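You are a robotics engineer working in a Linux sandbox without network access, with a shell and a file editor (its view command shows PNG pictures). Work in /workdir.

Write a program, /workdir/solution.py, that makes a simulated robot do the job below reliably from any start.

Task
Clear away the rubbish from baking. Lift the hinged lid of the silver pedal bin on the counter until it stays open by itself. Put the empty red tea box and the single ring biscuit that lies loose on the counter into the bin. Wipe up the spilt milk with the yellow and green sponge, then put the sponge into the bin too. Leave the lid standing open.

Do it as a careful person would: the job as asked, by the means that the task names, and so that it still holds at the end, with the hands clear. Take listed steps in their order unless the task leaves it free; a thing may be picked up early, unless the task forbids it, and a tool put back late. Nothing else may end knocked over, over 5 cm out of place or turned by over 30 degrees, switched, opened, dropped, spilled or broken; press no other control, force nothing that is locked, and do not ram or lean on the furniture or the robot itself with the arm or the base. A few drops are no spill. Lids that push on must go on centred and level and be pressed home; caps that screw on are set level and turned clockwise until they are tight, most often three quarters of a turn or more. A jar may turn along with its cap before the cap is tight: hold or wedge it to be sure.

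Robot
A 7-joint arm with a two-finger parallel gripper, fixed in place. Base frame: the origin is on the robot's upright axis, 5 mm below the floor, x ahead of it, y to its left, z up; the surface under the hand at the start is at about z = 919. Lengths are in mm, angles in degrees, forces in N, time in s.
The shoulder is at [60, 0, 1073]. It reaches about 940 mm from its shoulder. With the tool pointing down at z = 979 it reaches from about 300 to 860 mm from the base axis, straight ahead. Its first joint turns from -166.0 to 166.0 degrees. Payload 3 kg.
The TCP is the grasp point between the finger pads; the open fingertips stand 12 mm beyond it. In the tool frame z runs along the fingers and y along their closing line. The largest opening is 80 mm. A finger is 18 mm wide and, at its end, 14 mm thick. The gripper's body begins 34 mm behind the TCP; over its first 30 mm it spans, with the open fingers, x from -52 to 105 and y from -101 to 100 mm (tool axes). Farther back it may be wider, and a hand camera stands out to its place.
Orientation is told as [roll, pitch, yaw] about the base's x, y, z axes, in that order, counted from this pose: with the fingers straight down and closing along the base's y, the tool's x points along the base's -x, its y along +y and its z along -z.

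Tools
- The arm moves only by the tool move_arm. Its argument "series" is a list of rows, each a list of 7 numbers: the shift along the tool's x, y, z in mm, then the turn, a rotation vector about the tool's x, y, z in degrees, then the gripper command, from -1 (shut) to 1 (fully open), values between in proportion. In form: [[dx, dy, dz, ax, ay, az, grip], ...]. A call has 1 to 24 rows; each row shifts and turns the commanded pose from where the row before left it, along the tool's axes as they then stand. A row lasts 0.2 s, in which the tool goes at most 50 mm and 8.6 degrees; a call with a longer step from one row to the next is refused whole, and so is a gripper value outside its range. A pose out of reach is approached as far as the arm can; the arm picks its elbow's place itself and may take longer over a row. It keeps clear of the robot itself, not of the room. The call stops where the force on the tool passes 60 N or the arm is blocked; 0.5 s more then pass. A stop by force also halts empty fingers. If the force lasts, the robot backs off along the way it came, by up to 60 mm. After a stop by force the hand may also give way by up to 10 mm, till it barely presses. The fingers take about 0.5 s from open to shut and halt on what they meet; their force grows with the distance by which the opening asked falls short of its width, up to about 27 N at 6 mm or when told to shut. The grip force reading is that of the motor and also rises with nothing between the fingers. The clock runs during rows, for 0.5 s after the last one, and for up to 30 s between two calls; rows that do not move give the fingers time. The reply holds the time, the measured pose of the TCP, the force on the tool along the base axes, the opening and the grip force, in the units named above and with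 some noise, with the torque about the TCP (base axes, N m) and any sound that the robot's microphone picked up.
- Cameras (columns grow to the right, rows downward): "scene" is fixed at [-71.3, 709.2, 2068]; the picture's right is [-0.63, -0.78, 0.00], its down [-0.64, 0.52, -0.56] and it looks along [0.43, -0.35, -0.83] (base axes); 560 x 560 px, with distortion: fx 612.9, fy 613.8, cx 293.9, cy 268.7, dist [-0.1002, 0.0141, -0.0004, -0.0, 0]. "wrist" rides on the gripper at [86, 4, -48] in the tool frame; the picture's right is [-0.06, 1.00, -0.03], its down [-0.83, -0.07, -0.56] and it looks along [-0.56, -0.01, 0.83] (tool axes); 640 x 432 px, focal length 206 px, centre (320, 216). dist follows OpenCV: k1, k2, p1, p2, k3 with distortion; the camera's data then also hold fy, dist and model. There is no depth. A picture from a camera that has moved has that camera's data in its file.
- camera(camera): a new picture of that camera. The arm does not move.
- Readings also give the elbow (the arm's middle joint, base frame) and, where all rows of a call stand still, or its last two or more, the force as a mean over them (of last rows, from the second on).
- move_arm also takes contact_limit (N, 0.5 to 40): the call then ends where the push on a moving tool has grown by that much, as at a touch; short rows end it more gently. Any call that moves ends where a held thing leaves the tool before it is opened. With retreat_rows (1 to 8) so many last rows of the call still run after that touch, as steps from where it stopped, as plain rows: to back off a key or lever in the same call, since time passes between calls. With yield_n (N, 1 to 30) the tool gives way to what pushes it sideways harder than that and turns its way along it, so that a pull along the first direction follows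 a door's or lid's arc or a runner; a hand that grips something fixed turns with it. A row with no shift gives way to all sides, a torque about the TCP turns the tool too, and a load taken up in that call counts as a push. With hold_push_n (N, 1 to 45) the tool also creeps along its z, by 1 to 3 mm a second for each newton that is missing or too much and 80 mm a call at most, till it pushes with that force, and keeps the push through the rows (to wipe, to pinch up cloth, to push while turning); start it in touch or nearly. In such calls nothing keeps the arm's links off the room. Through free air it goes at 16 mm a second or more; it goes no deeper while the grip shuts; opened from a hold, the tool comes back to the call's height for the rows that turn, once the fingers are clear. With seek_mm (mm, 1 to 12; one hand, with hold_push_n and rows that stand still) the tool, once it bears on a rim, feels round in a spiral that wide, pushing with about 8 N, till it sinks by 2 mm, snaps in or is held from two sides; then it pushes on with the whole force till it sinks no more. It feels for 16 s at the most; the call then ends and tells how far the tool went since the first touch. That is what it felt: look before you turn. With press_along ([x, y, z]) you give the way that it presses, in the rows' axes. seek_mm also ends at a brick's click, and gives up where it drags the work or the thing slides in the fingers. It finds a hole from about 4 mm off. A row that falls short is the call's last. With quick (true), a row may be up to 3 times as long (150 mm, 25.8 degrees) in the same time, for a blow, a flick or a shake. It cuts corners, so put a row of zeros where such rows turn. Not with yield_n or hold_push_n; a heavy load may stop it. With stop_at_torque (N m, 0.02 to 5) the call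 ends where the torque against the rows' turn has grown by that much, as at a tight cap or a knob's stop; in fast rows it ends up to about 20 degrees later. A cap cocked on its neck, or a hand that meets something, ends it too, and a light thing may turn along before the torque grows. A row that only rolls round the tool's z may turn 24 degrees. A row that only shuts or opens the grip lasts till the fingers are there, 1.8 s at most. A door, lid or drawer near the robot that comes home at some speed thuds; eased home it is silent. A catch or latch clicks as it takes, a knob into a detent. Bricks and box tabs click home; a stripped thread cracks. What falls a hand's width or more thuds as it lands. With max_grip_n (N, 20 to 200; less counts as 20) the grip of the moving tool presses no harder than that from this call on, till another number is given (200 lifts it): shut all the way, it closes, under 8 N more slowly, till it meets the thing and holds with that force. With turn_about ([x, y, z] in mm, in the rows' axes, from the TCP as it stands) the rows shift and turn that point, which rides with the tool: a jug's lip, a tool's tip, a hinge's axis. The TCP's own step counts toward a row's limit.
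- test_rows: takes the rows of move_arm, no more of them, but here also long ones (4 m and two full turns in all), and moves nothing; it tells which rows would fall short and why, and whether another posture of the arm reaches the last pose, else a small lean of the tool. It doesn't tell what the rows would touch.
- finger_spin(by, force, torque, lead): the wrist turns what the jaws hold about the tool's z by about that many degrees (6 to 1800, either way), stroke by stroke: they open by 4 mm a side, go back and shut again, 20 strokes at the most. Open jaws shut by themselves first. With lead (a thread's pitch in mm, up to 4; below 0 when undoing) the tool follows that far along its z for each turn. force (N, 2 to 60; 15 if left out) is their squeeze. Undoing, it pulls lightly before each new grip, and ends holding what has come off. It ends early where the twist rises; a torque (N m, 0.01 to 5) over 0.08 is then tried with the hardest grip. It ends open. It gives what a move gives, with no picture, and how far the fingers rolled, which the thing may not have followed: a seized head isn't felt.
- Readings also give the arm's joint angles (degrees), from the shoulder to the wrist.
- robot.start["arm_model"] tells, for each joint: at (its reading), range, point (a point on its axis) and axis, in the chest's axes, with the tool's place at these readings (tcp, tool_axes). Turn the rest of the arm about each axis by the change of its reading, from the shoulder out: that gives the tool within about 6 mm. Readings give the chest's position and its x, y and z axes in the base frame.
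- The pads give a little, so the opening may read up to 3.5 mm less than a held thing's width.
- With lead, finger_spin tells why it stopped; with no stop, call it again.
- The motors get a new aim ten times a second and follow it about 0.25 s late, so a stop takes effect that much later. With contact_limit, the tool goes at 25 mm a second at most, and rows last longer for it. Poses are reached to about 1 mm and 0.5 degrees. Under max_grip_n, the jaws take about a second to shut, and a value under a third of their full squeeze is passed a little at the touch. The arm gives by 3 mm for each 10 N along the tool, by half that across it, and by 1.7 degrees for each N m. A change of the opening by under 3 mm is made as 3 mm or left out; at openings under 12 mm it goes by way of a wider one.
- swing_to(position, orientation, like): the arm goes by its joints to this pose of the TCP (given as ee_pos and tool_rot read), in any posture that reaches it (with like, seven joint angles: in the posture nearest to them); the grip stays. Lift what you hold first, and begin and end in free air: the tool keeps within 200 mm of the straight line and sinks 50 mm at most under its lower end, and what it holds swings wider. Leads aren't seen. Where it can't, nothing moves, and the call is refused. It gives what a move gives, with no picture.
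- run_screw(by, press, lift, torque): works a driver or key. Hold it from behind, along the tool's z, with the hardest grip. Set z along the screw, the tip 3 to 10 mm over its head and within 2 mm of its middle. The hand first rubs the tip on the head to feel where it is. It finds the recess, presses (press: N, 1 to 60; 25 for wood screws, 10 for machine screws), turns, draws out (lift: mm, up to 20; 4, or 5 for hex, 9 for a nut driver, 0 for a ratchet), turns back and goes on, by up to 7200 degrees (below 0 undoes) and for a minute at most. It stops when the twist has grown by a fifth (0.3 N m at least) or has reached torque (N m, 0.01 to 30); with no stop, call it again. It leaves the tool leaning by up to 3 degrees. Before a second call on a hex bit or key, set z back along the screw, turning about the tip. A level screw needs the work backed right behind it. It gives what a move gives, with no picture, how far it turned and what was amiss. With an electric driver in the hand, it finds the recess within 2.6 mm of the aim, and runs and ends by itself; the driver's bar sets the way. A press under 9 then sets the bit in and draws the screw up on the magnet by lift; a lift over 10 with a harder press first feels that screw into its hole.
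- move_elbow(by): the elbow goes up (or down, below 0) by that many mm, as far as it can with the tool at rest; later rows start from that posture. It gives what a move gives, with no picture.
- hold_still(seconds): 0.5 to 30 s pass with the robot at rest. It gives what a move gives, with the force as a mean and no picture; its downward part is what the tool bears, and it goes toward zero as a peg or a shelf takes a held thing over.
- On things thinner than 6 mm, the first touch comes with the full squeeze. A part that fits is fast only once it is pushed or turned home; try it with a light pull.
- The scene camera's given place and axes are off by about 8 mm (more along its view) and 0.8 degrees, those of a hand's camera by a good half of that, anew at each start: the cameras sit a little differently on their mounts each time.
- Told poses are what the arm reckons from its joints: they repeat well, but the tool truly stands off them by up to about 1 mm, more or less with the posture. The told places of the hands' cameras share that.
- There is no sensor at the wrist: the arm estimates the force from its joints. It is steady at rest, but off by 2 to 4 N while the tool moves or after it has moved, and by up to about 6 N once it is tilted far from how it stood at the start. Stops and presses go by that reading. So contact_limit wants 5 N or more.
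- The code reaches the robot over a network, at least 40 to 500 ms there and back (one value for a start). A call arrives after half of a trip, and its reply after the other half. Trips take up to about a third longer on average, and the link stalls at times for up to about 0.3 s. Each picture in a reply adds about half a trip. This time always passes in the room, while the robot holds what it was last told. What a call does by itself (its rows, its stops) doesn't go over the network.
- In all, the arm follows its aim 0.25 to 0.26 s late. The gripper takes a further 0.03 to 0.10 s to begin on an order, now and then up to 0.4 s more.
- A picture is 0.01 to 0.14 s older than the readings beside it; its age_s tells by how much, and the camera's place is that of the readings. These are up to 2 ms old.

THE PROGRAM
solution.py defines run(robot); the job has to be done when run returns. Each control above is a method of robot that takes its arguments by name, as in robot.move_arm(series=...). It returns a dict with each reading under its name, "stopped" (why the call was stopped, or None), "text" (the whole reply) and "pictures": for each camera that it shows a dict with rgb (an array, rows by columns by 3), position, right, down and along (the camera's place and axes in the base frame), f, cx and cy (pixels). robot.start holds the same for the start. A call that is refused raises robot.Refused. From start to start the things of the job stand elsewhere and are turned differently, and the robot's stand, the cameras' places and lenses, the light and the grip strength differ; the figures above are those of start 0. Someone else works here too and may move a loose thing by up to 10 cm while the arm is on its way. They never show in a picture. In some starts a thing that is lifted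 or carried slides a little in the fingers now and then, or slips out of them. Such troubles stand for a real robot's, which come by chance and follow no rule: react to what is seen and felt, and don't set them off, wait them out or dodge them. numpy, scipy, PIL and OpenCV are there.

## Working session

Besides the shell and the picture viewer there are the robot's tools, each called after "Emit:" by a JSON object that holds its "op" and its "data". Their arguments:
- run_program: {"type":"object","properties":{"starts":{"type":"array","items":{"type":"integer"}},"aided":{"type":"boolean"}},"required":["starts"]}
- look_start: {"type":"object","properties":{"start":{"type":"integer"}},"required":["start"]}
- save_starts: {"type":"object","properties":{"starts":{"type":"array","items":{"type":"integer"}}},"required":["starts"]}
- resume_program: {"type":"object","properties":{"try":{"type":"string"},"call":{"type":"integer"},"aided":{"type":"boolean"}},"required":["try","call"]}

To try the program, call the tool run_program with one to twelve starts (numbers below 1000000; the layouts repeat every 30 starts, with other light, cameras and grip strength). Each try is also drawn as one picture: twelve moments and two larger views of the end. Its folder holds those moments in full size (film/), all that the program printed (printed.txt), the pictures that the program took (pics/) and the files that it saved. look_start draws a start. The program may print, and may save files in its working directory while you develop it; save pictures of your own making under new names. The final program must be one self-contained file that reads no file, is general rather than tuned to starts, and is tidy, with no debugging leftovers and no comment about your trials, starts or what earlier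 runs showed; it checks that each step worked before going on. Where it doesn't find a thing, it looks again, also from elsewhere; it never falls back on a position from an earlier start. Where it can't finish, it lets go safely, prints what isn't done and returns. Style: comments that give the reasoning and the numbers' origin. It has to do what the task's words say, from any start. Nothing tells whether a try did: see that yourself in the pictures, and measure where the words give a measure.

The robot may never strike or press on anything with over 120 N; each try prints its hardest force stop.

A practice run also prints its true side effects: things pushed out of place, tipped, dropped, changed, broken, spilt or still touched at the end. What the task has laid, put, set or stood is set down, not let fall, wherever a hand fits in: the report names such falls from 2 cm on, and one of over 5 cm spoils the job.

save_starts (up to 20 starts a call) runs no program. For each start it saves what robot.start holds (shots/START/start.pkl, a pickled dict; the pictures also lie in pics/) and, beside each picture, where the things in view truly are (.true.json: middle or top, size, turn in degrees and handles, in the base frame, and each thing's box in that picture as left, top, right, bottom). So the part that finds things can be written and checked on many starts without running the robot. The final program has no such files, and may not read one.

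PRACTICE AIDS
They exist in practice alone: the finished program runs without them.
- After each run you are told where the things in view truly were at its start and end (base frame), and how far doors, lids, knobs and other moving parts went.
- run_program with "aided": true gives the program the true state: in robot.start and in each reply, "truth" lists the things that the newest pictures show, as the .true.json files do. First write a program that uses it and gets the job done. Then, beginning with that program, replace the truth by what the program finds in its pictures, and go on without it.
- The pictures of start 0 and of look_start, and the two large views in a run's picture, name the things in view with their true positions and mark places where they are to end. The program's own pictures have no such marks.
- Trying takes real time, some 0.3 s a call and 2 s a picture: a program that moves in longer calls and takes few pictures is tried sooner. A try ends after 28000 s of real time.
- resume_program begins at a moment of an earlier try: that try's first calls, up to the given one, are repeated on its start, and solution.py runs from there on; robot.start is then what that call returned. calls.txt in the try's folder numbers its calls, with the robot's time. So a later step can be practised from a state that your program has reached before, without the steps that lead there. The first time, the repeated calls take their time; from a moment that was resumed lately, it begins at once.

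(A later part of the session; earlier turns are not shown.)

```bash
cd /workdir && cat src/30_view.py src/40_bin.py
```

```text
# ------------------------------------------------------------ the hand camera

class Mount:
    """How far the hand camera truly sits from its told place, and the counter's height.

    The counter's grain must fall on the same spots in all views; the shift,
    turn and height that make it so are found by least squares.
    """

    def __init__(self):
        self.shift, self.twist = np.zeros(3), np.zeros(3)
        self.counter = NOMINAL_COUNTER
        self.white = np.ones(3, np.float32)

    def balance(self, views):
        """Take the colour cast from the palest things in sight that are not burnt out."""
        colours = np.vstack([view.rgb[view.open > 0][::7] for view in views])
        colours = colours[colours.max(axis=1) < 250]
        palest = np.median(colours[colours.min(axis=1) >= np.percentile(colours.min(axis=1), 97)], axis=0)
        self.white = palest / palest.mean()

    def calibrate(self, views, centre, half):
        for reach in (30, 10):   # mm by which views may disagree before and after a first fit
            pairs = self._matches(views, Plan(centre, half, 2.5), int(reach / 2.5))
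            if sum(len(pixels) for _, _, pixels, _ in pairs) < 60:
                raise Trouble("too little of the counter's grain is seen to measure its height")

            def misfit(x):
                self.shift, self.twist, self.counter = x[:3], x[3:6], x[6]
                # As seen from 500 mm: a plane nearer the cameras is not to fit better for that alone.
                apart = np.concatenate([(a.onto(at_a, x[6]) - b.onto(at_b, x[6]))[:, :2].ravel()
                                        * 1000 / (a.place[2] + b.place[2] - 2 * x[6]) for a, b, at_a, at_b in pairs])
                # Far misses count less. The told place is good to about 4 mm and
                # half a degree, the counter's nominal height to about 10 mm.
                return np.concatenate([apart / (1 + (apart / 0.7) ** 2) ** 0.3,
                                       x[:3] / 4, x[3:6] / 0.5, [(x[6] - NOMINAL_COUNTER) / 10]])
            misfit(least_squares(misfit, [*self.shift, *self.twist, self.counter],
                                 x_scale=[4, 4, 4, 0.5, 0.5, 0.5, 4]).x)

    def _matches(self, views, plan, reach, half=12):
        maps = [view.grain(plan) for view in views]
        rim = half + reach
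        whole = [ndimage.minimum_filter(seen, 2 * rim + 1, mode="constant") for _, seen in maps]
        pairs = []
        for i, j in itertools.combinations(range(len(views)), 2):
            found = []
            for row, col in np.argwhere((whole[i] & whole[j])[::16, ::16]) * 16:
                patch = maps[i][0][row - half:row + half + 1, col - half:col + half + 1]
                window = maps[j][0][row - rim:row + rim + 1, col - rim:col + rim + 1]
                likeness = cv2.matchTemplate(window, patch, cv2.TM_CCOEFF_NORMED)
                _, best, _, (u, v) = cv2.minMaxLoc(likeness)
                if best < 0.55 or not (0 < u < 2 * reach and 0 < v < 2 * reach):
                    continue
                fine = peak_offset(likeness[v, u - 1:u + 2]), peak_offset(likeness[v - 1:v + 2, u])
                # An edge matches all along itself; grain matches in one place.
                likeness[max(v - 3, 0):v + 4, max(u - 3, 0):u + 4] = 0
                if likeness.max() < 0.75 * best:
                    found.append([col, row, col + u - reach + fine[0], row + v - reach + fine[1]])
            if len(found) >= 5:
                found = np.array(found)
                pairs.append((views[i], views[j], views[i].project(plan.place(found[:, :2], self.counter)),
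                              views[j].project(plan.place(found[:, 2:], self.counter))))
        return pairs


def peak_offset(three):
    """Top of the parabola through three samples, from the middle one."""
    return 0.5 * (three[0] - three[2]) / min(three[0] - 2 * three[1] + three[2], -1e-6)


def blur(image, sigma):
    return cv2.GaussianBlur(np.asarray(image, np.float32), (0, 0), sigma)


def sample(image, pixels):
    """Values of an image at (column, row) places in an array of any shape; 0 outside."""
    flat = np.asarray(pixels, np.float32).reshape(-1, 2)
    table = np.resize(flat, (len(flat) // 256 + 1, 256, 2))
    values = cv2.remap(image, table, None, cv2.INTER_LINEAR)
    return values.reshape(-1, *image.shape[2:])[:len(flat)].reshape(*np.shape(pixels)[:-1], *image.shape[2:])


class Plan:
    """A square grid seen from above: columns run along x, rows along y."""

    def __init__(self, centre, half, cell):
        self.cell = cell
        self.corner = np.asarray(centre, float)[:2] - half
        self.size = int(2 * half / cell) + 1

    def place(self, cells, z):
        xy = self.corner + np.asarray(cells, float) * self.cell
        return np.concatenate([xy, np.full(xy.shape[:-1] + (1,), z)], axis=-1)

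    def cells(self, places):
        return (np.asarray(places)[..., :2] - self.corner) / self.cell

    def places(self, z):
        return self.place(np.dstack(np.meshgrid(range(self.size), range(self.size))), z)


class View:
    """One picture of the hand camera, with the hand itself masked out."""

    def __init__(self, picture, mount, pose, opening):
        self.rgb = picture["rgb"].astype(np.float32)
        self.mount, self.pose = mount, pose
        self.told_place = np.array(picture["position"], float)
        told_axes = np.array([picture["right"], picture["down"], picture["along"]], float).T
        self.told_axes = Rotation.from_matrix(told_axes).as_matrix()
        self.focal, self.middle = picture["f"], np.array([picture["cx"], picture["cy"]])
        self.open = np.ones(self.rgb.shape[:2], np.float32)
        self._cache = {}
        place, axes = pose
        self.hide(place + lattice([-30, 25], [-105, 105], [-33]) @ axes.T)
        self.open[int(self.project(place + axes @ [-30, 0, -33])[1]):] = 0
        for side in (-1, 1):
            finger = np.vstack([lattice([-12, 12], [-3, 17], [TIP + 3]), lattice([-14, 14], [-3, 31], [-45])])
            self.hide(place + (finger + [0, opening / 2, 0]) * [1, side, 1] @ axes.T)

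    @property
    def place(self):
        return self.told_place + self.told_axes @ self.mount.shift

    @property
    def axes(self):
        return self.told_axes @ Rotation.from_rotvec(self.mount.twist, degrees=True).as_matrix()

    def project(self, places):
        seen = (places - self.place) @ self.axes
        return self.middle + self.focal * seen[..., :2] / np.maximum(seen[..., 2:], 1.0)

    def rays(self, pixels):
        xy = (np.asarray(pixels, float) - self.middle) / self.focal
        return np.concatenate([xy, np.ones(xy.shape[:-1] + (1,))], axis=-1) @ self.axes.T

    def onto(self, pixels, z):
        """Where the rays through these pixels meet the level plane at z."""
        rays, place = self.rays(pixels), self.place
        return place + rays * (z - place[2]) / np.minimum(rays[..., 2:], -1e-3)

    def outline(self, places):
        """Mask of the pixels that the convex body with these corners covers."""
        mask = np.zeros(self.open.shape, np.uint8)
        ahead = (places - self.place) @ self.axes[:, 2] > 5
        if ahead.sum() >= 3:
            cv2.fillConvexPoly(mask, cv2.convexHull(self.project(places[ahead]).round().astype(np.int32)), 1)
        return mask > 0

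    def hide(self, places):
        self.open[self.outline(places)] = 0

    def without(self, *bodies):
        """A copy of the view in which these convex bodies are masked out."""
        view = copy.copy(self)
        view.open = self.open.copy()
        for corners in bodies:
            view.hide(corners)
        return view

    def through(self, window):
        """A copy of the view that shows only what lies behind this window."""
        view = copy.copy(self)
        view.open = self.open * self.outline(window)
        return view

    def colours(self, pixels):
        return sample(self.rgb, pixels) / self.mount.white

    def tint(self, rule):
        """The picture rated from 0 to 1 by a colour rule."""
        if rule not in self._cache:
            self._cache[rule] = rule(blur(self.rgb, 0.7) / self.mount.white)
        return self._cache[rule]

    def from_above(self, plan, height=0.0):
        """The picture laid on a level plane, and where it shows that plane well."""
        places = plan.places(self.mount.counter + height)
        pixels = self.project(places)
        # Flatter than about 27 degrees, a pixel smears over too long a strip.
        steep = flat_distance(places, self.place) < 2 * (self.place[2] - places[..., 2])
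        return self.colours(pixels), (sample(self.open, pixels) > 0.99) & steep

    def grain(self, plan):
        """The counter's fine pattern from above, free of lighting and of strong edges."""
        rgb, seen = self.from_above(plan)
        shade = np.log(rgb.mean(axis=2) + 10)
        fine = blur(shade, 0.8) - blur(shade, 3)
        return fine / np.sqrt(blur(fine ** 2, 3) + 1e-4), seen

    def slopes(self, sigma):
        """Change of log colour along columns and along rows, per blur width."""
        if sigma not in self._cache:
            soft = np.log(blur(self.rgb, sigma) + 15)
            self._cache[sigma] = [cv2.Sobel(soft, -1, dx, 1 - dx) * (sigma + 0.7) / 8 for dx in (1, 0)]
        return self._cache[sigma]

    def edges(self, places, directions, sigma):
        """For points on a model's edges: how clearly (0 to 1) the picture has an
        edge running that way there, and whether the point is in sight."""
        pixels = self.project(places)
        run = unit(self.project(places + directions) - pixels).astype(np.float32)
        dx, dy = (sample(slope, pixels) for slope in self.slopes(sigma))
        across = np.linalg.norm(dx * run[..., 1:] - dy * run[..., :1], axis=-1)
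        along = np.linalg.norm(dx * run[..., :1] + dy * run[..., 1:], axis=-1)
        strength = np.maximum(across - 2 * along, 0)
        seen = sample(self.open, pixels)
        return seen * strength / (strength + 0.15), seen


def climb(score, start, steps, rounds):
    """Search uphill from start; score takes rows of parameters. Steps halve each round."""
    best, steps = np.array(start, float), np.array(steps, float)
    eye = np.eye(len(best))
    ways = [sign * row for row in eye for sign in (-2, -1, 1, 2)]
    ways += [a * eye[i] + b * eye[j] for i, j in itertools.combinations(range(len(best)), 2)
             for a in (-1, 1) for b in (-1, 1)]
    ways = np.array([0 * best] + ways)
    for _ in range(rounds):
        for _ in range(8):
            values = score(best + ways * steps)
            choice = int(np.argmax(values))
            best = best + ways[choice] * steps
            if choice == 0:
                break
        steps = steps / 2
    return best, values[choice]


# --------------------------------------------------------- finding bin and bowl

class Bin:
    """The pedal bin: foot is the middle of its base, back points from tab to hinge."""

    def __init__(self, foot, facing):
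        self.foot, self.facing = foot, facing
        self.back = heading(facing)
        self.hinge = foot + HINGE[0] * self.back + HINGE[1] * UP
        self.lid = 0.0

    def along_lid(self, degrees):
        """Direction from the hinge to the tab with the lid open so far."""
        angle = np.radians(np.asarray(degrees, float))[..., None]
        return -self.back * np.cos(angle) + UP * np.sin(angle)

    def corners(self):
        ring = (BIN_RADIUS + 6) * heading(np.arange(0.0, 360, 15))
        return self.foot + np.vstack([ring + h * UP for h in np.linspace(0, LID_TOP - 10, 6)])

    def _local(self, points):
        return np.moveaxis((points - self.foot) @ turn(UP, self.facing), -1, 0)

    def distance(self, points):
        """Distance from the hollow body and the pedal."""
        back, side, up = self._local(points)
        wall = box_distance([(BIN_RADIUS - BIN_INSIDE) / 2, BIN_RIM],
                            np.hypot(back, side) - (BIN_RADIUS + BIN_INSIDE) / 2, up)
        inner, outer, half, top = PEDAL
        return np.minimum(wall, box_distance([(outer - inner) / 2, half, top], back + (outer + inner) / 2, side, up))

    def lid_distance(self, points):
        """Distance from the lid, taken as a thick disc, and from its tab."""
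        back, side, up = self._local(points - self.hinge + self.foot)
        cos, sin, _ = heading(self.lid)
        out, over = up * sin - back * cos - HINGE[0], up * cos + back * sin
        thick = (LID_TOP - HINGE[1]) / 2
        inner, outer, half, _ = TAB
        return np.minimum(box_distance([BIN_RADIUS, thick], np.hypot(out, side), over - thick),
                          box_distance([(outer - inner) / 2, half, 4], out - (outer + inner) / 2, side, over))


def ring_edges(view, centres, radius, sigma, side=0):
    """Edge clearness round level circles; side 1 keeps the near part, -1 the far part."""
    out = heading(np.arange(0.0, 360, 7.5))
    places = centres[:, None] + np.reshape(radius, (-1, 1, 1)) * out
    clear, seen = view.edges(places, np.cross(UP, out), sigma)
    keep = side * dot(view.place - places, out) >= 0
    return clear * keep, seen * keep


def plate_edges(view, feet, facings, plate, sigma):
    """Edge clearness along the front and both ends of the tab or the pedal."""
    inner, outer, half, top = plate
    front, across = -heading(facings)[:, None], heading(facings + 90)[:, None]
    spots = np.vstack([lattice([outer], np.linspace(9 - half, half - 9, 8), [0], [1]),
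                       lattice(np.linspace(inner, outer - 7, 6), [-half, half], [1], [0])]).T[:, :, None]
    return view.edges(feet[:, None] + top * UP + spots[0] * front + spots[1] * across,
                      spots[2] * front + spots[3] * across, sigma)


def mean_clearness(parts, at_least):
    """Mean over the edge points in sight; fewer than at_least count as missing edges."""
    clear = sum(c.sum(axis=1) for c, _ in parts)
    return clear / np.maximum(sum(s.sum(axis=1) for _, s in parts), at_least)


def bin_score(views, rows, sigma, shut):
    """How well the pictures show a bin at rows of (x, y): its rings and its flanks."""
    feet = np.c_[rows[:, :2], np.full(len(rows), views[0].mount.counter)]
    # (radius, height, side): the lower edge of the dark ring, the top of the
    # dark base, and either the lid's edge or the mouth.
    rings = [(BIN_RADIUS, BIN_RIM - 10, 1), (BIN_WALL, 22, 1)]
    if shut:
        rings += [(BIN_RADIUS, BIN_RIM + 2, 1), (BIN_RADIUS, BIN_RIM + 9, -1)]
    else:
        rings += [(BIN_INSIDE, BIN_RIM - 1, 0), (BIN_RADIUS, BIN_RIM - 2, -1)]
    parts = []
    for view in views:
        parts += [ring_edges(view, feet + height * UP, radius, sigma, side) for radius, height, side in rings]
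        to_camera = (view.place - feet) * FLAT
        graze = np.degrees(np.arccos(np.minimum(BIN_WALL / np.linalg.norm(to_camera, axis=1), 1)))
        for side in (-1, 1):
            flank = feet + BIN_WALL * heading(bearing(to_camera) + side * graze)
            parts.append(view.edges(flank[:, None] + np.linspace(30, 320, 12)[:, None] * UP, UP, sigma))
    return mean_clearness(parts, 40 * len(views))


def best_fit(score, rows, steps, tries=4):
    """Try all rows on blurred edges, then climb from the best few on sharp ones."""
    values = score(rows, 2.5)
    fits = []
    for _ in range(tries):
        guess = rows[np.argmax(values)]
        values[flat_distance(rows, guess) < 8 * steps[0]] = 0
        fits.append(climb(lambda near: score(near, 1.0), guess, steps, 4))
    return max(fits, key=lambda fit: fit[1])


def find_bin(views, spots, shoulder, shut):
    """The bin, sought at these (x, y), or None."""
    xy, clearness = best_fit(lambda rows, sigma: bin_score(views, rows, sigma, shut), spots, [5, 5])
    foot = np.array([*xy, views[0].mount.counter])
    # Tab and pedal tell which way it faces; from behind they would not be in reach.
    facings = bearing(foot - shoulder) + np.arange(-90, 90, 0.5)
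    feet = np.tile(foot, (len(facings), 1))
    values = mean_clearness([plate_edges(view, feet, facings, plate, 1.0) for view in views
                             for plate in ((TAB, PEDAL) if shut else (PEDAL,))], 10 * len(views))
    DEBUG('bin', xy, clearness, values.max())
    if clearness < 0.25:
        return None
    return Bin(foot, facings[np.argmax(ndimage.gaussian_filter1d(values, 1.5))])


def find_lid(view, bin_):
    """The lid's angle. It rests only shut or nearly upright; then the mouth is dark."""
    mouth = bin_.foot + 0.8 * BIN_INSIDE * heading(np.arange(0.0, 360, 20)) + BIN_RIM * UP
    shade = view.rgb.mean(axis=2)
    inside = shade[view.through(mouth).open > 0]
    if len(inside) < 500:
        raise Trouble("the top of the bin is not in sight")
    DEBUG('mouth', np.median(inside), np.median(shade))
    if np.median(inside) > 0.5 * np.median(shade):
        return 0.0
    angles = np.arange(65.0, 100)
    along, across = bin_.along_lid(angles)[:, None], np.cross(UP, bin_.back)
    cos, sin, _ = heading(np.arange(-160.0, 161, 5)).T[:, :, None]
    places = bin_.hinge + HINGE[0] * along + BIN_RADIUS * (cos * along + sin * across)
    values = mean_clearness([view.edges(places, cos * across - sin * along, 1.5)], 25)
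    DEBUG('lid', angles[np.argmax(values)], values.max(), values[::5])
    return angles[np.argmax(values)]


def find_bowl(views, spots):
    """Middle and radius of the glass bowl's rim, the one thing in the way that
    has no colour of its own; None if no such ring is seen. It is about 255 mm
    wide and 100 mm high, with a lip 15 mm broad."""
    counter = views[0].mount.counter

    def score(rows, sigma):
        centres = np.c_[rows[:, :2], counter + 0.78 * rows[:, 2]]
        return mean_clearness([ring_edges(view, centres, rows[:, 2] - inward, sigma)
                               for view in views for inward in (0, 15)], 50 * len(views))
    best, clearness = best_fit(lambda rows, sigma: score(rows, 0.7 * sigma),
                               np.c_[spots, np.full(len(spots), 128)], [5, 5, 3])
    DEBUG('bowl', best, clearness)
    return best if clearness > 0.15 else None
```

```bash
cd /workdir && cat src/45_things.py src/50_pilot.py
```

```text
# ------------------------------------------------- finding rubbish and milk

def log_ratio(rgb, first, second):
    return np.log((rgb[..., first] + 5) / (rgb[..., second] + 5))


def redness(rgb):
    """The box's print is over twice as red as green or blue; red granite stays under that."""
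    return np.clip((np.minimum(log_ratio(rgb, 0, 1), log_ratio(rgb, 0, 2)) - 0.6) / 0.25, 0, 1)


def greenness(rgb):
    """The scourer's green lies about 0.55 over its red and 0.4 over its blue (log)."""
    return np.clip((np.minimum(log_ratio(rgb, 1, 0), 1.5 * log_ratio(rgb, 1, 2)) - 0.15) / 0.15, 0, 1)


def greyness(rgb):
    """The box's labels and lining have no hue, and are lighter than the bin's inside."""
    hue = np.log((rgb.max(axis=-1) + 5) / (rgb.min(axis=-1) + 5))
    return np.clip((0.4 - hue) / 0.15, 0, 1) * np.clip((rgb.mean(axis=-1) - 45) / 25, 0, 1)


def yellowness(rgb):
    """The foam has as much green as red, unlike the stone, and little blue."""
    return np.clip(np.minimum(log_ratio(rgb, 1, 2) - 0.35, 0.2 - np.abs(log_ratio(rgb, 0, 1))) / 0.08, 0, 1)


class Thing:
    """A piece of rubbish as found: its middle, its own axes and its size along them."""

    def __init__(self, name, centre, axes, size):
        self.name, self.centre, self.axes, self.size = name, centre, axes, size
        self.upright = int(np.argmax(np.abs(axes[2])))
        self.height = size[self.upright]
        self.top = centre + UP * self.height / 2

    def corners(self, margin=0.0):
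        return self.centre + lattice(*[[-1, 1]] * 3) * (self.size / 2 + margin) @ self.axes.T

    def distance(self, points):
        return box_distance(self.size / 2, *np.moveaxis((points - self.centre) @ self.axes, -1, 0))

    def balls(self):
        """Small balls all along its edges."""
        edge = lattice(np.linspace(-1, 1, 7), [-1, 1], [-1, 1])
        points = np.vstack([np.roll(edge, axis, axis=1) for axis in range(3)]) * (self.size / 2 - 3)
        return np.c_[self.centre + points @ self.axes.T, np.full(len(points), 5)]

    def held_from(self, pose):
        """The thing in the frame of a tool at this pose."""
        place, axes = pose
        return Thing(self.name, (self.centre - place) @ axes, axes.T @ self.axes, self.size)

    def seen_from(self, pose):
        """The held thing in the room, with the tool at this pose."""
        place, axes = pose
        return Thing(self.name, place + axes @ self.centre, axes @ self.axes, self.size)


class Looks:
    """What a block looks like: its usual length, width and height, how much they vary,
    its telling colour, where it bears that, its other colour, and how its top is drawn in."""

    def __init__(self, size, spread, rule, bears_colour, other_rule, taper):
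        self.size, self.spread, self.taper = np.array([size, spread, taper], float)
        self.rule, self.other_rule = rule, other_rule
        # Sample points on the faces and edges of a cube from -1 to 1.
        spots = lattice(*[[-0.8, -0.4, 0, 0.4, 0.8]] * 2)
        self.spots = np.vstack([np.insert(spots, axis, side, axis=1) for axis in range(3) for side in (-1, 1)])
        self.coloured = bears_colour(*self.spots.T)
        marks = lattice(np.linspace(-0.7, 0.7, 7), [-1, 1], [-1, 1])
        self.marks = np.vstack([np.roll(marks, axis, axis=1) for axis in range(3)])

    def laid_out(self, points, centres, axes, half):
        """Where points of the cube lie on blocks with these middles, axes and half sizes."""
        drawn_in = np.maximum((points[:, 2:] + 1) / 2 - BOX_BODY, 0) / (1 - BOX_BODY) * self.taper
        return centres[:, None] + (points * (1 - drawn_in) * half[:, None]) @ np.swapaxes(axes, 1, 2)


BOX, BISCUIT, SPONGE = "tea box", "biscuit", "sponge"
# The box is open: above this share of its height are flaps that lean inward.
# Below them, each end bears a white label.
BOX_BODY = 0.62
LOOKS = {
    BOX: Looks([140, 66, 78], [8, 4, 4], redness,
               lambda x, y, z: (z < 1) & ((np.abs(x) < 1) | (z > 0.2)), greyness, [0.11, 0.28, 0]),
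    SPONGE: Looks([90, 60, 32], [3, 2, 1], greenness, lambda x, y, z: z > 0.5, yellowness, [0, 0, 0]),
}
# As they lie at first, then as they may after a fall: on a side, upside down, on an end.
RESTS = [turn(axis, degrees).round() for axis, degrees in
         ((UP, 0), ([1, 0, 0], 90), ([1, 0, 0], 180), ([0, 1, 0], -90))]


def block_frames(rest, rows, base):
    """Middles, axes and half sizes for rows of (x, y, yaw, length, width, height)."""
    axes = Rotation.from_euler("z", rows[:, 2:3], degrees=True).as_matrix() @ rest
    half = rows[:, 3:6] / 2
    return np.c_[rows[:, :2], base + half @ np.abs(rest[2])], axes, half


def colour_score(views, looks, centres, axes, half):
    """Area in the pictures that has the block's colour where these blocks would
    show it, less a share of what disagrees; in units of a block's largest face."""
    outward = np.trunc(looks.spots)
    places = looks.laid_out(looks.spots, centres, axes, half)
    normals = outward @ np.swapaxes(axes, 1, 2)
    areas = 4 * half.prod(axis=1)[:, None] / (half @ np.abs(outward).T) / 25
    total, sights = 0.0, 0.0
    for view in views:
        pixels = view.project(places)
        seen, tint = sample(view.open, pixels), sample(view.tint(looks.rule), pixels)
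        other = sample(view.tint(looks.other_rule), pixels)
        shown = areas * seen * np.maximum(dot(unit(view.place - places), normals), 0)
        total = total + np.sum(shown * np.where(looks.coloured, tint - 0.25, 0.5 * (other - 0.25 - tint)), axis=1)
        sights = sights + seen.mean(axis=1)
    return total / np.maximum(sights, min(len(views), 2)) / (looks.size.prod() / looks.size.min())


def edge_score(views, looks, centres, axes, half, sigma):
    """Mean clearness of those edges of the blocks that face the cameras."""
    outward = np.trunc(looks.marks)
    places = looks.laid_out(looks.marks, centres, axes, half)
    directions = (1 - np.abs(outward)) @ np.swapaxes(axes, 1, 2)
    parts = []
    for view in views:
        facing = np.max(((view.place - places) @ axes) * outward, axis=2) > 0
        clear, seen = view.edges(places, directions, sigma)
        parts.append((clear * facing, seen * facing))
    return mean_clearness(parts, 25)


def colour_spots(views, looks, level):
    """Where the larger patches of the block's colour lie, taken to be at this level."""
    spots = []
    for view in views:
        mask = cv2.morphologyEx((view.tint(looks.rule) * view.open > 0.5).astype(np.uint8),
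                                cv2.MORPH_CLOSE, np.ones((5, 5)))
        _, _, stats, middles = cv2.connectedComponentsWithStats(mask)
        for area, middle in zip(stats[1:, cv2.CC_STAT_AREA], middles[1:]):
            place = view.onto(middle, level)
            depth = (place - view.place) @ view.axes[:, 2]
            if area > 12 and np.linalg.norm(place - view.place) < 1100:
                spots.append((area * (depth / view.focal) ** 2, place))
    kept = []
    for area, place in sorted(spots, key=lambda spot: -spot[0]):
        if area > 250 and all(flat_distance(place, other) > 60 for other in kept):
            kept.append(place)
    return kept


def find_block(views, name, near, within, base, size=None, last=None):
    """The box or the sponge resting on the level base, or None.

    Its colours give the rough place and the way it lies, its edges the rest.
    """
    looks = LOOKS[name]
    usual, spread = (looks.size, looks.spread) if size is None else (size, looks.spread / 3)
    fits = []
    for rest in RESTS:
        def by_colour(rows):
            return colour_score(views, looks, *block_frames(rest, rows, base))

        def score(rows, sigma):
            oddness = np.sum(((rows[:, 3:] - usual) / spread) ** 2, axis=1)
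            return (edge_score(views, looks, *block_frames(rest, rows, base), sigma) + 0.6 * by_colour(rows)
                    - 0.003 * oddness - (flat_distance(rows, near) > within))
        spots = [spot for spot in colour_spots(views, looks, base + 0.7 * usual @ np.abs(rest[2]))
                 if flat_distance(spot, near) < within + 40][:3]
        starts = []
        if spots:
            around = lattice(*[range(-48, 49, 12)] * 2, range(0, 180 if rest[2, 2] else 360, 20), *usual[:, None])
            rows = np.vstack([around + [*spot[:2], 0, 0, 0, 0] for spot in spots])
            rows = rows[np.argsort(-by_colour(rows))[:150]]
            starts += list(rows[np.argsort(-score(rows, 3.0))[:3]])
        # From straight above, the open box shows no red: also start from where it
        # was last. Either block looks the same after half a turn about its height.
        if last is not None:
            starts += [[*last.centre[:2], bearing(axes @ rest[0]), *usual]
                       for axes in (last.axes, last.axes * [-1, -1, 1]) if axes[2] @ rest[2] > 0.9][:1]
        for row in starts:
            row, _ = climb(lambda close: score(close, 2.0), row, [4, 4, 4, *spread / 2], 2)
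            row, value = climb(lambda close: score(close, 1.0), row, [1, 1, 1, *spread / 4], 2)
            fits.append((value, by_colour(row[None])[0], row, rest))
    if not fits:
        return None
    value, colour, row, rest = max(fits, key=lambda fit: fit[0])
    DEBUG(name, row, value, colour, np.array([max([0] + [f[0] for f in fits if f[3] is r]) for r in RESTS]))
    if value < 0.35 or colour < 0.05:
        return None
    centres, axes, _ = block_frames(rest, row[None], base)
    return Thing(name, centres[0], axes[0], row[3:])


def ring_colour_score(views, rows, base):
    """How much rows of (x, y, radius) look like an even tan ring that stands out
    from its surroundings on all sides and has a hole."""
    out = heading(np.arange(0.0, 360, 30))
    radius = rows[:, 2, None, None]
    feet = np.c_[rows[:, :2], np.full(len(rows), base)][:, None]
    places = np.concatenate([feet + radius * (0.66 * out + 0.45 * UP), feet + radius * (1.3 * out + 0.34 * UP),
                             feet + radius * 0.4 * UP], axis=1)
    total, sights = 0.0, 0.0
    for view in views:
        pixels = view.project(places)
        steep = flat_distance(feet[:, 0], view.place) < 1.5 * (view.place[2] - base)
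        seen = (sample(view.open, pixels).min(axis=1) > 0.9) & steep
        shade = np.log(view.colours(pixels) + 15)
        ring, around, hole = shade[:, :12], shade[:, 12:24], shade[:, 24]
        mean = ring.mean(axis=1)
        # Tan: red about 0.2 over green, green about 0.38 over blue (log).
        off_tan = np.hypot(1.5 * (mean[:, 0] - mean[:, 1] - 0.2), mean[:, 1] - mean[:, 2] - 0.38)
        # Paler than the stone, or, where glare whitens the stone, yellower.
        step = ring - around
        stands_out = np.sort(np.maximum(step.mean(axis=2), step[..., 0] - step[..., 2]), axis=1)[:, 2]
        hollow = np.abs(mean - hole).max(axis=1)
        value = (np.minimum(stands_out, 0.5) + 0.5 * np.minimum(hollow, 0.5)
                 - ring.std(axis=1).mean(axis=1) - 2 * np.maximum(off_tan - 0.15, 0))
        total, sights = total + seen * value, sights + seen
    return total / np.maximum(sights, min(len(views), 2))


def ring_edge_score(views, rows, base, sigma):
    """Mean clearness of the ring's outline, which each ray grazes beside its core circle."""
    out = heading(np.arange(0.0, 360, 12))
    tangent, radius = np.cross(UP, out), rows[:, 2, None, None]
    core = np.c_[rows[:, :2], np.full(len(rows), base)][:, None] + radius * (0.66 * out + 0.34 * UP)
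    return mean_clearness([view.edges(core + 0.34 * radius * unit(np.cross(tangent, view.place - core)),
                                      tangent, sigma) for view in views], 25)


def find_ring(views, near, within, base, allowed=None):
    """The ring biscuit lying flat on the level base, or None.
    It is a torus about 48 mm across and a third as thick."""
    rows = lattice(*[np.arange(-within, within + 1, 6)] * 2, [24]) + [*near[:2], 0]
    if allowed is not None:
        rows = rows[allowed(rows)]
    if not len(rows):
        return None
    values = ring_colour_score(views, rows, base)

    def score(close):
        return (ring_edge_score(views, close, base, 1.0) + ring_colour_score(views, close, base)
                - 0.01 * np.maximum(np.abs(close[:, 2] - 24) - 3, 0) ** 2)
    fits = []
    for _ in range(4):
        guess = rows[np.argmax(values)]
        values[flat_distance(rows, guess) < 30] = -1
        fits.append(climb(score, guess, [2, 2, 1], 3))
    row, value = max(fits, key=lambda fit: fit[1])
    DEBUG('ring', row, np.array([f[1] for f in fits]))
    if value < 0.6:
        return None
    return Thing(BISCUIT, np.array([*row[:2], base + 0.34 * row[2]]), np.eye(3), row[2] * np.array([2, 2, 0.68]))


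class Counter:
    """The worktop from above: where its grain shows bare, and its outline."""

    def __init__(self, views, centre):
        self.plan = plan = Plan(centre, 1000, 2.5)
        maps = [view.grain(plan) for view in views]
        # Only what lies in the counter's plane shows the same grain in two views.
        alike, sights = 0.0, 0.0
        for (a, seen_a), (b, seen_b) in itertools.combinations(maps, 2):
            both = seen_a & seen_b
            alike, sights = alike + a * b * both, sights + both
        self.alike = blur(alike / np.maximum(sights, 2), 4)
        labels, _ = ndimage.label(cv2.morphologyEx((self.alike > 0.2).astype(np.uint8), cv2.MORPH_OPEN, disc(14)))
        self.bare = labels == 1 + np.argmax(np.bincount(labels.ravel(), minlength=2)[1:])
        top = np.zeros(labels.shape, np.uint8)
        cv2.fillConvexPoly(top, cv2.convexHull(cv2.findNonZero(self.bare.astype(np.uint8))), 1)
        self._inside = plan.cell * (cv2.distanceTransform(top, cv2.DIST_L2, 5)
                                    - cv2.distanceTransform(1 - top, cv2.DIST_L2, 5))
        self._bare_round = plan.cell * cv2.distanceTransform(self.bare.astype(np.uint8), cv2.DIST_L2, 5)
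        self._bare_share = blur(self.bare, 40 / plan.cell)

    def bare_round(self, places):
        """How far the counter is bare on all sides."""
        return sample(self._bare_round, self.plan.cells(places))

    def amid_bare(self, places):
        return sample(self._bare_share, self.plan.cells(places)) > 0.15

    def inside(self, places):
        """Distance from the counter's edge; below 0 beyond it."""
        return sample(self._inside, self.plan.cells(places))


def disc(radius):
    return cv2.getStructuringElement(cv2.MORPH_ELLIPSE, (2 * radius + 1,) * 2)


def paleness(views, plan):
    """Blue over red (log) from above, and where it was seen: near 0 on milk, well
    below on the warm stone. Glare whitens the stone as well but moves with the
    camera, so each spot takes its value from the views that see it least pale."""
    layers = []
    for view in views:
        rgb, seen = view.from_above(plan)
        layers.append(np.where(seen, log_ratio(blur(rgb, 0.7), 2, 0), np.inf))
    layers = np.sort(layers, axis=0)
    count = np.isfinite(layers).sum(axis=0)
    value = np.take_along_axis(layers, (count // 4)[None], axis=0)[0]
    return np.where(count > 0, value, -2).astype(np.float32), count


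def find_milk(views, room, shoulder):
    """Places (1 per 2.5 mm cell) of the puddle: an even, pale patch in the counter's
    plane with stone all round it."""
    counter, plan = room.counter, room.counter.plan
    places = plan.places(views[0].mount.counter)
    pale, count = paleness(views, plan)
    stone = np.median(pale[counter.bare])
    usable = (count >= 2) & (counter.inside(places) > 0) & (flat_distance(places, shoulder) < 900)
    best, best_value = None, 0.0
    for share in (0.3, 0.45, 0.6):
        mask = cv2.morphologyEx(((pale > share * stone) & usable).astype(np.uint8), cv2.MORPH_OPEN, disc(2))
        number, labels, stats, _ = cv2.connectedComponentsWithStats(mask)
        for label in range(1, number):
            if not 1500 < stats[label, cv2.CC_STAT_AREA] * plan.cell ** 2 < 25000:
                continue
            patch = (labels == label).astype(np.uint8)
            core = cv2.erode(patch, disc(2)) > 0
            shore = cv2.dilate(patch, disc(4)) > cv2.dilate(patch, disc(2))
            if (usable[shore].mean() < 0.7 or counter.amid_bare(places[shore]).mean() < 0.7
                    or np.median(room.distance(places[core], ["counter"])) < -20):
                continue
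            value = (np.median(pale[core]) - np.percentile(pale[shore], 80) - 3 * pale[core].std()) / -stone
            if share == 0.45: DEBUG('milk', places[core].mean(axis=0), patch.sum() * 6.25, value, stone, np.median(pale[core]))
            if value > best_value:
                best, best_value = places[patch > 0], value
    return best if best_value > 0.2 else None


def find_traces(views, counter, milk):
    """Places in and round the puddle that are still as pale as milk, or None."""
    plan = Plan(milk.mean(axis=0), 150, 2.5)
    places = plan.places(views[0].mount.counter)
    pale, count = paleness(views, plan)
    stone = np.median(pale[count > 0])
    near = flat_distance(places[:, :, None], milk[::3]).min(axis=2) < 40
    left = cv2.morphologyEx(((pale > 0.45 * stone) & near).astype(np.uint8), cv2.MORPH_OPEN, np.ones((2, 2))) > 0
    DEBUG('traces', left.sum() * 6.25, stone, (count[near] > 1).mean())
    return places[left] if left.sum() * plan.cell ** 2 > 60 else None


# ------------------------------------------------------- moving about the room

class Room:
    """What is known to stand where."""

    def __init__(self, mount):
        self.mount = mount
        self.counter = self.bin = self.bowl = None
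        self.things = {}

    def distance(self, points, without):
        """Distance from the nearest solid, leaving out those named."""
        up = points[..., 2] - self.mount.counter
        solids = {name: thing.distance for name, thing in self.things.items()}
        solids["counter"] = lambda _: up
        if self.bin is not None:
            solids.update(bin=self.bin.distance, lid=self.bin.lid_distance)
        if self.bowl is not None:
            solids["bowl"] = lambda _: box_distance([self.bowl[2] + 3, 0.82 * self.bowl[2]],
                                                    flat_distance(points, self.bowl), up)
        return np.min([np.full(up.shape, 1000.0)]
                      + [solid(points) for name, solid in solids.items() if name not in without], axis=0)


def backed_off(pose, distance):
    place, axes = pose
    return place - distance * axes[:, 2], axes


def raised(pose, height):
    return pose[0] + height * UP, pose[1]


def tightness(clearance, needed, wanted):
    """Cost of passing this close: none from wanted on, 100 at needed, endless under it."""
    share = np.clip((wanted - clearance) / (wanted - needed), 0, 1)
    return np.where(clearance < needed, np.inf, 100 * share ** 2)


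class Pilot:
    """Takes the hand, and what it holds, through the room without touching it."""

    def __init__(self, robot):
        self.robot, self.arm, self.body = robot, Arm(robot), Body(robot.start)
        self.mount = Mount()
        self.room = Room(self.mount)
        self.load = None   # the thing in the hand, in the tool frame

    def clearance(self, poses, opening=None, without=(), touching=()):
        """Room to spare at each pose; -1000 if out of reach. Solids in without are
        left out; those in touching only for the fingers and their load."""
        places, axes = stacked(poses)
        q, reserve = self.body.solve(places, axes)
        spare = np.full(len(q), -1000.0)
        reached = reserve > 0
        if reached.any():
            centres, radii = self.body.balls(q[reached])
            ends = finger_balls(self.arm.width if opening is None else opening)
            if self.load is not None:
                ends = np.vstack([ends, self.load.balls()])
            on_ends = places[reached, None] + np.einsum("nij,mj->nmi", axes[reached], ends[:, :3])
            # The controller doesn't know of the load: keep it off the robot's own trunk.
            trunk = box_distance([110, self.body.shoulder[2] + 80],
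                                 flat_distance(on_ends, self.body.shoulder), on_ends[..., 2])
            spare[reached] = np.minimum(
                (self.room.distance(centres, without) - radii).min(axis=1),
                (np.minimum(self.room.distance(on_ends, (*without, *touching)), trunk) - ends[:, 3]).min(axis=1))
        return spare

    def least_clearance(self, ways, **options):
        """The least room to spare along each of several lists of poses."""
        spare = self.clearance([pose for way in ways for pose in way], **options)
        return np.minimum.reduceat(spare, np.cumsum([0] + [len(way) for way in ways[:-1]]))

    def effort(self, poses):
        """Cost of poses that are far from the present one, or twist the wrist far."""
        q, _ = self.body.solve(*stacked([self.arm.pose, *poses]))
        twist = np.abs(q[1:, [4, 6]] - self.body.range[[4, 6]].mean(axis=1))
        return np.abs(q[1:] - q[0]).sum(axis=1) / 30 + np.sum((twist / [40, 70]) ** 2, axis=1)

    def _by_joints(self, stations):
        """Poses through the stations with all joints turning evenly. Unlike a
        straight line, such a way stays in reach if its stations are."""
        q, _ = self.body.solve(*stacked(stations))
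        # 3 degrees at the shoulder or elbow move the tool by about 40 mm.
        counts = [int(np.max(np.abs(b - a) / [3, 3, 3, 4, 7, 7, 7])) + 2 for a, b in zip(q, q[1:])]
        angles = np.vstack([q[:1]] + [np.linspace(a, b, count)[1:] for a, b, count in zip(q, q[1:], counts)])
        return list(zip(*self.body.frames(angles)[:2]))

    def _detours(self, pose):
        """Stations to pass near one end of a way: none, above it, or drawn in toward the robot."""
        azimuth = bearing(pose[0] - self.body.shoulder)
        foot = self.body.shoulder * FLAT + self.mount.counter * UP
        stations = [raised(pose, 80), raised(pose, 220), backed_off(pose, 120)]
        stations += [(foot + radius * heading(azimuth + aside) + height * UP, attitude(azimuth + aside, 10))
                     for radius, aside, height in ((400, 0, 250), (400, 0, 500), (480, -30, 500))]
        return [[]] + [[station] for station, spare in zip(stations, self.clearance(stations)) if spare > 15]

    def travel(self, goal):
        """Go to the goal by the shortest way that leaves room. With a load, ways that
        stay over the counter come first, so that nothing can fall to the floor."""
        best, best_cost = None, np.inf
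        for first, last in itertools.product(self._detours(self.arm.pose), self._detours(goal)):
            way = self._by_joints([self.arm.pose, *first, *last, goal])
            places, spare = stacked(way)[0], self.clearance(way)
            gone = np.cumsum(np.linalg.norm(np.diff(places, axis=0, prepend=places[:1]), axis=1))
            # 35 mm to spare, or near its ends no less than the ends have.
            wanted = np.minimum(np.minimum(spare[0] + gone / 4, spare[-1] + (gone[-1] - gone) / 4), 35)
            cost = gone[-1] + 5 * len(way) + 30 * np.maximum(wanted - spare, 0).max()
            if self.load is not None:
                cost += np.maximum(100 - self.room.counter.inside(places), 0).max()
            if cost < best_cost and np.all(spare > np.minimum(wanted, 18) - 4):
                best, best_cost = way, cost
        if best is None:
            raise Trouble("no free way was found")
        self.arm.move(best[1:-1] + [goal], step=48)
        self.settle()

    def settle(self):
        q, _ = self.body.solve(*stacked([self.arm.pose]))
        self.arm.raise_elbow(self.body.frames(q)[2][0, 2])

    def look(self):
        """A view from where the hand is."""
        time.sleep(0.2)   # a picture may be 0.14 s older than the pose that comes with it
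        reply = self.robot.camera(camera="wrist")
        view = View(reply["pictures"]["wrist"], self.mount, self.arm.pose, self.arm.width)
        if self.load is not None:
            view.hide(self.load.seen_from(self.arm.pose).corners(8))
        DEBUG_VIEW(self, reply, view)
        return view

    def look_at(self, point, yaw=0.0, slant=15.0, distance=300.0):
        """A view of the point from as near as there is room to this distance, this slant
        from the vertical and this yaw from the arm's own direction."""
        azimuth = bearing(point - self.body.shoulder)
        # The point is to show 18 degrees off the tool's axis, well above the fingers.
        sight = turn([0, 1, 0], -18) @ UP
        changes = lattice(range(-60, 61, 20), range(-36, 37, 12), [0, 70, 140, 220])
        poses = []
        for more_yaw, more_slant, farther in changes:
            axes = attitude(azimuth + yaw + more_yaw, slant - 18 + more_slant)
            poses.append((point - axes @ (self.body.camera + (distance + farther) * sight), axes))
        cost = np.sum((changes / [10, 5, 25]) ** 2, axis=1) + tightness(self.clearance(poses), 20, 40)
        if np.isinf(cost.min()):
            raise Trouble("there is no room to look from")
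        self.travel(poses[np.argmin(cost)])
        return self.look()
```

```bash
cd /workdir && cat src/60_grips.py && sed -n 1,250p src/70_job.py
```

```text
# ------------------------------------------------------------ ways to take hold

def tool_axes(closing, pointing):
    return np.stack([np.cross(closing, pointing), closing, pointing], axis=1)


def platform(thing):
    """The middle of what is level on top; on a box that stands on end, of its label."""
    if thing.name == BOX:
        return thing.top - 0.15 * thing.size[2] * thing.axes[:, 2] * FLAT
    return thing.top


def readiness(thing):
    """2 if the thing lies as it is wanted, 1 if a quarter turn about its width gets it there.

    The box is wanted on end, the sponge with its foam down.
    """
    if thing.name == BOX:
        return (2, 0, 1)[thing.upright]
    return 2 if thing.axes[2, 2] > 0.9 else int(thing.upright == 0)


def final_grips(thing):
    """Upright grips on the middle of a thing that lies ready, for the bin."""
    if readiness(thing) < 2:
        return []
    if thing.name == BOX:
        # Just the pads' length of it, so that it hangs as deep as can be.
        return [(platform(thing) - 6 * UP, tool_axes(side * thing.axes[:, 1], -UP)) for side in (-1, 1)]
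    return [grip for grip in all_grips(thing) if grip[1][2, 2] < -0.9999]


def all_grips(thing):
    """Grips from above across each level side that fits the jaws, leaning about that side."""
    if thing.name == BISCUIT:
        sides = heading(np.arange(0.0, 180, 15))
    else:
        sides = [thing.axes[:, i] for i in range(3) if i != thing.upright and thing.size[i] < OPEN - 3]
    grips = []
    for side, sign, end in itertools.product(sides, (-1, 1), (-1, 1)):
        along = end * np.cross(side, UP)
        for lean in range(0, 61, 15) if thing.name == BOX else (0, 12, 24, 36):
            cos, sin, _ = heading(float(lean))
            if thing.name == BOX:
                # At a top corner, round which the palm (34 mm behind) is free
                # to lean, and deep enough to have more than the flaps.
                length = np.abs(along @ thing.axes) @ thing.size
                place = thing.top - (length / 2 - 18) * along - 24 * UP
            else:
                # Pads on the thing's waist, or it is squeezed out downward; the
                # tips' lowest corner stays 2.5 mm over the counter.
                lowest = 2.5 + TIP * cos + 9 * sin - thing.height / 2
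                place = thing.centre + max(4, lowest, thing.height / 2 - 18) * UP - 5 * sin * along
            grips.append((place, tool_axes(sign * side, along * sin - UP * cos)))
    return grips


def lean_of(poses):
    return np.degrees(np.arccos(np.clip(-stacked(poses)[1][:, 2, 2], -1, 1)))


# --------------------------------------------------------------------- the job

class Job:
    """The steps of the job. Each raises Trouble if it did not work, and can be begun again."""

    def __init__(self, robot):
        self.pilot = pilot = Pilot(robot)
        self.arm, self.room, self.mount = pilot.arm, pilot.room, pilot.mount
        self.shoulder = pilot.body.shoulder
        self.milk = None
        self.sizes = {}
        self.binned = set()

    # ---- looking

    def sweep(self, azimuths):
        """Views of the whole counter from an arc 120 mm above the shut bin."""
        views = []
        # On a plain circle, the counter's height could not be told from the camera's place.
        for azimuth, (out, yaw) in zip(azimuths, itertools.cycle(((-45, 15), (45, 15), (-45, -15), (45, -15)))):
            poses = [(self.shoulder + (radius + out) * heading(azimuth) + 350 * UP, attitude(azimuth + yaw, -12))
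                     for radius in (420, 360, 300)]
            self.pilot.travel(poses[np.argmax(np.minimum(self.pilot.clearance(poses), 40))])
            views.append(self.pilot.look())
        return views

    def past_bin(self, view):
        """The view without the bin, whose steel mirrors the things round it."""
        return view.without(self.room.bin.corners())

    def of_counter(self, view):
        """The view without anything that is known to stand on the counter."""
        return self.past_bin(view).without(*[thing.corners(4) for thing in self.room.things.values()])

    def survey(self):
        """Measure the counter and find the bin, the bowl, the rubbish and the milk."""
        room, mount = self.room, self.mount
        self.arm.move([raised(self.arm.pose, max(self.shoulder[2] + 340 - self.arm.place[2], 0))])
        views = self.sweep(np.arange(-60.0, 91, 30))
        middle = self.shoulder + 350 * heading(15.0)
        mount.balance(views)
        mount.calibrate(views, middle, 800)
        spots = lattice(*[range(-848, 849, 16)] * 2)
        spots = spots[np.abs(np.linalg.norm(spots, axis=1) - 620) < 220] + self.shoulder[:2]
        room.bin = find_bin(views, spots, self.shoulder, shut=True)
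        if room.bin is None:
            raise Trouble("the bin is not seen")
        clear = [self.past_bin(view) for view in views]
        room.counter = Counter(clear, middle)
        spots = lattice(*[range(-804, 805, 12)] * 2) + room.bin.foot[:2]
        room.bowl = find_bowl(clear, spots[(room.counter.inside(spots) > 0)
                                           & (flat_distance(spots, room.bin.foot) > 240)])
        for name in (BOX, SPONGE, BISCUIT):
            self.spot(name, clear, self.shoulder, 1000)
        self.milk = find_milk([self.of_counter(view) for view in views], room, self.shoulder)
        # Closer views at other yaws and slants pin down the camera's mount,
        # and show the milk free of glare.
        target = self.milk.mean(axis=0) if self.milk is not None else self.free_spots(middle)[0]
        views += [self.pilot.look_at(target, yaw, slant) for yaw, slant in ((70, 25), (0, 40), (-70, 15), (0, -15))]
        mount.calibrate([self.past_bin(view) for view in views], middle, 800)
        clear = [self.past_bin(view) for view in views]
        room.counter = Counter(clear, middle)
        self.check_bin(views)
        self.sizes = {}
        for name in (BOX, SPONGE, BISCUIT):
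            self.spot(name, clear, self.shoulder, 1000)
        self.milk = find_milk([self.of_counter(view) for view in views], room, self.shoulder)
        DEBUG('mount', mount.shift, mount.twist, mount.counter)

    def check_bin(self, views):
        """Find the bin again near its last place; gives how far it has moved."""
        old = self.room.bin
        spots = lattice(*[range(-120, 121, 12)] * 2) + old.foot[:2]
        found = find_bin(views, spots, self.shoulder, shut=old.lid == 0)
        if found is None:
            raise Trouble("the bin is not seen where it was")
        found.lid = old.lid
        self.room.bin = found
        DEBUG_BIN(found)
        return max(flat_distance(found.foot, old.foot), flat_distance(found.hinge, old.hinge))

    def spot(self, name, views, near, within, base=None):
        """Find a thing in these views, on the counter or the level base, and note it in the room."""
        room = self.room
        base = self.mount.counter if base is None else base
        if name == BISCUIT:
            def allowed(places):
                # Biscuits that are kept on a plate or in the bowl have no bare counter round them.
                return (flat_distance(places, near) < within) & (
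                    (base > self.mount.counter) | room.counter.amid_bare(places))
            thing = find_ring(views, near, within, base, allowed)
        else:
            thing = find_block(views, name, near, within, base, self.sizes.get(name), room.things.get(name))
        if thing is not None:
            room.things[name] = thing
            self.sizes.setdefault(name, thing.size)
        DEBUG_THING(name, thing)
        return thing

    def find(self, name):
        """Look for a thing where it was last, then in the bin, then all over the counter."""
        last = self.room.things.get(name)
        if last is not None:
            foot = last.centre * FLAT + self.mount.counter * UP
            if flat_distance(foot, self.room.bin.foot) > BIN_RADIUS:
                view = self.past_bin(self.pilot.look_at(foot + 30 * UP, distance=330))
                if self.spot(name, [view], foot, 300):
                    return
            if flat_distance(foot, self.room.bin.foot) < 2 * BIN_RADIUS and self.find_in_bin(name):
                self.binned.add(name)
                return
        for azimuths in (np.arange(90.0, -61, -30), np.arange(-75.0, 106, 30)):
            if self.spot(name, [self.past_bin(view) for view in self.sweep(azimuths)], self.shoulder, 1000):
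                return
        raise Trouble("it is not seen")

    def find_in_bin(self, name, views=None):
        """Find a thing on the bin's floor or on what is in there."""
        bin_ = self.room.bin
        views = views or [self.pilot.look_at(bin_.foot + 100 * UP, slant=slant, distance=350) for slant in (0, 12)]
        views = [view.through(bin_.foot + BIN_INSIDE * heading(np.arange(0.0, 360, 10)) + BIN_RIM * UP)
                 if view.place[2] > bin_.foot[2] + BIN_RIM + 60 else view for view in views]
        levels = [self.room.things[other].top[2] for other in self.binned - {name} if other in self.room.things]
        return any(self.spot(name, views, bin_.foot, 100, base)
                   for base in sorted(levels, reverse=True) + [bin_.foot[2] + BIN_FLOOR])

    # ---- the lid

    def lid_ways(self):
        """Ways for the shut fingers from before the tab, under it, and up along its arc."""
        bin_ = self.room.bin
        askew = (bearing(bin_.foot - self.shoulder) - bin_.facing + 180) % 360 - 180
        # The fingertips' upper corner runs 5 mm outside the lid's edge, under the tab.
        radius = HINGE[0] + BIN_RADIUS + 7.5
        for last, lean, swing, share in itertools.product((90, 86, 82), (48, 55, 65), (22, 32, 42), (0, 0.5)):
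            way = []
            for angle in np.linspace(-6, last, 25):
                done = max(angle, 0) / last
                axes = attitude(bin_.facing + share * done * askew, lean + swing * done)
                way.append((bin_.hinge + radius * bin_.along_lid(angle) - axes @ [-9, 0, TIP], axes))
            before, after = [(place - distance * bin_.back, axes)
                             for (place, axes), distance in ((way[0], 50), (way[-1], 80))]
            yield 10 * (90 - last) + abs(lean - 55) + swing / 5 + 10 * share, last, [before, *way, after]

    def look_at_bin(self):
        """Look at the bin from its front and note the lid's angle and the bin's place."""
        bin_ = self.room.bin
        view = self.pilot.look_at(bin_.foot + 260 * UP - 60 * bin_.back, slant=38, distance=380)
        bin_.lid = find_lid(view, bin_)
        self.check_bin([view])
        self.room.bin.lid = find_lid(view, self.room.bin)

    def open_lid(self):
        pilot, arm = self.pilot, self.arm
        self.look_at_bin()
        if self.room.bin.lid > LID_STAYS:
            return
        arm.jaws(0)
        costs, angles, ways = zip(*self.lid_ways())
        costs = costs + tightness(pilot.least_clearance(ways, without=["lid"], touching=["bin"]), 3, 8)
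        if np.isinf(costs.min()):
            raise Trouble("the lid's tab is out of reach")
        before, under, *arc, after = ways[np.argmin(costs)]
        DEBUG('lid way', angles[np.argmin(costs)], costs.min())
        pilot.travel(before)
        if not arm.follow([under], step=5, contact_limit=8):
            arm.move([before])
            raise Trouble("the fingers met something on their way under the tab")
        # The lid takes a few newtons; much more would shove the bin.
        if not arm.follow(arc, step=20, contact_limit=20):
            passed = int(np.argmin([np.linalg.norm(place - arm.place) for place, _ in arc]))
            arm.move([*arc[:passed][::-1], under, before], step=10)
            raise Trouble("the lid did not go all the way")
        self.room.bin.lid = angles[np.argmin(costs)]
        arm.move([after], step=20)
        arm.jaws(OPEN)
        self.look_at_bin()
        if self.room.bin.lid <= LID_STAYS:
            raise Trouble("the lid is not seen standing open")

    # ---- taking things

    def free_spots(self, near):
        """Places on the bare counter with room to set a thing down, the handiest first."""
        room = self.room
        spots = lattice(*[range(-720, 721, 30)] * 2, [self.mount.counter]) + self.shoulder * FLAT
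        spare = np.min([room.counter.bare_round(spots) + 20, room.counter.inside(spots),
                        room.distance(spots, ["counter"]), room.bin.distance(spots) - 80], axis=0)
        if self.milk is not None:
            spare = np.minimum(spare, flat_distance(spots[:, None], self.milk[::5]).min(axis=1))
        cost = (tightness(spare, 55, 130) + flat_distance(spots, near) / 20
                + ((flat_distance(spots, self.shoulder) - 560) / 40) ** 2)
        chosen = []
        while len(chosen) < 6 and np.isfinite(cost.min()):
            chosen.append(spots[np.argmin(cost)])
            cost[flat_distance(spots, chosen[-1]) < 70] = np.inf
        if not chosen:
            raise Trouble("no free place is seen on the counter")
        return chosen

    def grip_costs(self, name, grips):
        """Cost of coming in to, or leaving, each of these grips with open jaws."""
        ways = [[backed_off(grip, distance) for distance in (0, 35, STAND_OFF)] for grip in grips]
        pilot = self.pilot
        costs = (tightness(pilot.least_clearance(ways, opening=OPEN, without=[name, "counter"]), 6, 35)
                 + pilot.effort(grips) + (lean_of(grips) / 20) ** 2)
        return costs + tightness(pilot.clearance(grips, without=[name], touching=["counter"]), 8, 12)

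    def plan_grip(self, thing):
        """The best grip, and None if it is the final one, else the pose in which to set
        the thing down so that it lies readier or where a final grip has room."""
        grips = final_grips(thing)
        costs = self.grip_costs(thing.name, grips) if grips else [np.inf]
        if min(costs) < 80:
            return grips[np.argmin(costs)], None
        grips = all_grips(thing)
        if not grips:
            raise Trouble("as it lies, it is too wide for the jaws")
        costs = self.grip_costs(thing.name, grips)
        options = []
        spots = self.free_spots(thing.centre)
        for index in np.argsort(costs)[:min(np.isfinite(costs).sum(), 8)]:
            place, axes = grips[index]
            for tip, spin in itertools.product((0, -90, 90), range(0, 360, 30)):
                change = turn(UP, spin) @ turn(axes[:, 1], tip)
                turned = Thing(thing.name, thing.centre, change @ thing.axes, thing.size)
                if tip and (readiness(turned) <= readiness(thing) or (change @ axes)[2, 2] > -0.2):
                    continue
                for rank, spot in enumerate(spots):
                    down = spot + turned.height / 2 * UP + change @ (place - thing.centre), change @ axes
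                    options.append((costs[index] + 3 * rank - 300 * readiness(turned), grips[index], down))
        if options:
            costs, grips, downs = zip(*options)
            costs = costs + self.grip_costs(thing.name, downs)
            if np.isfinite(costs.min()):
                DEBUG('plan', costs.min(), lean_of([grips[np.argmin(costs)], downs[np.argmin(costs)]]), downs[np.argmin(costs)][0])
                return grips[np.argmin(costs)], downs[np.argmin(costs)]
        raise Trouble("there is no room for the hand to take it")

    def pick_up(self, name):
        """Take and lift a thing; gives the pose to set it down in, None after a final grip."""
        pilot, arm, room = self.pilot, self.arm, self.room
        # Look again from just above, until it is seen where the hand is aiming.
        grip, down = self.plan_grip(room.things[name])
        for _ in range(4):
            pilot.travel(backed_off(grip, STAND_OFF))
            thing = self.spot(name, [self.past_bin(pilot.look())], room.things[name].centre, 150)
            if thing is None:
                raise Trouble("it is no longer seen")
            aimed_at = grip
```

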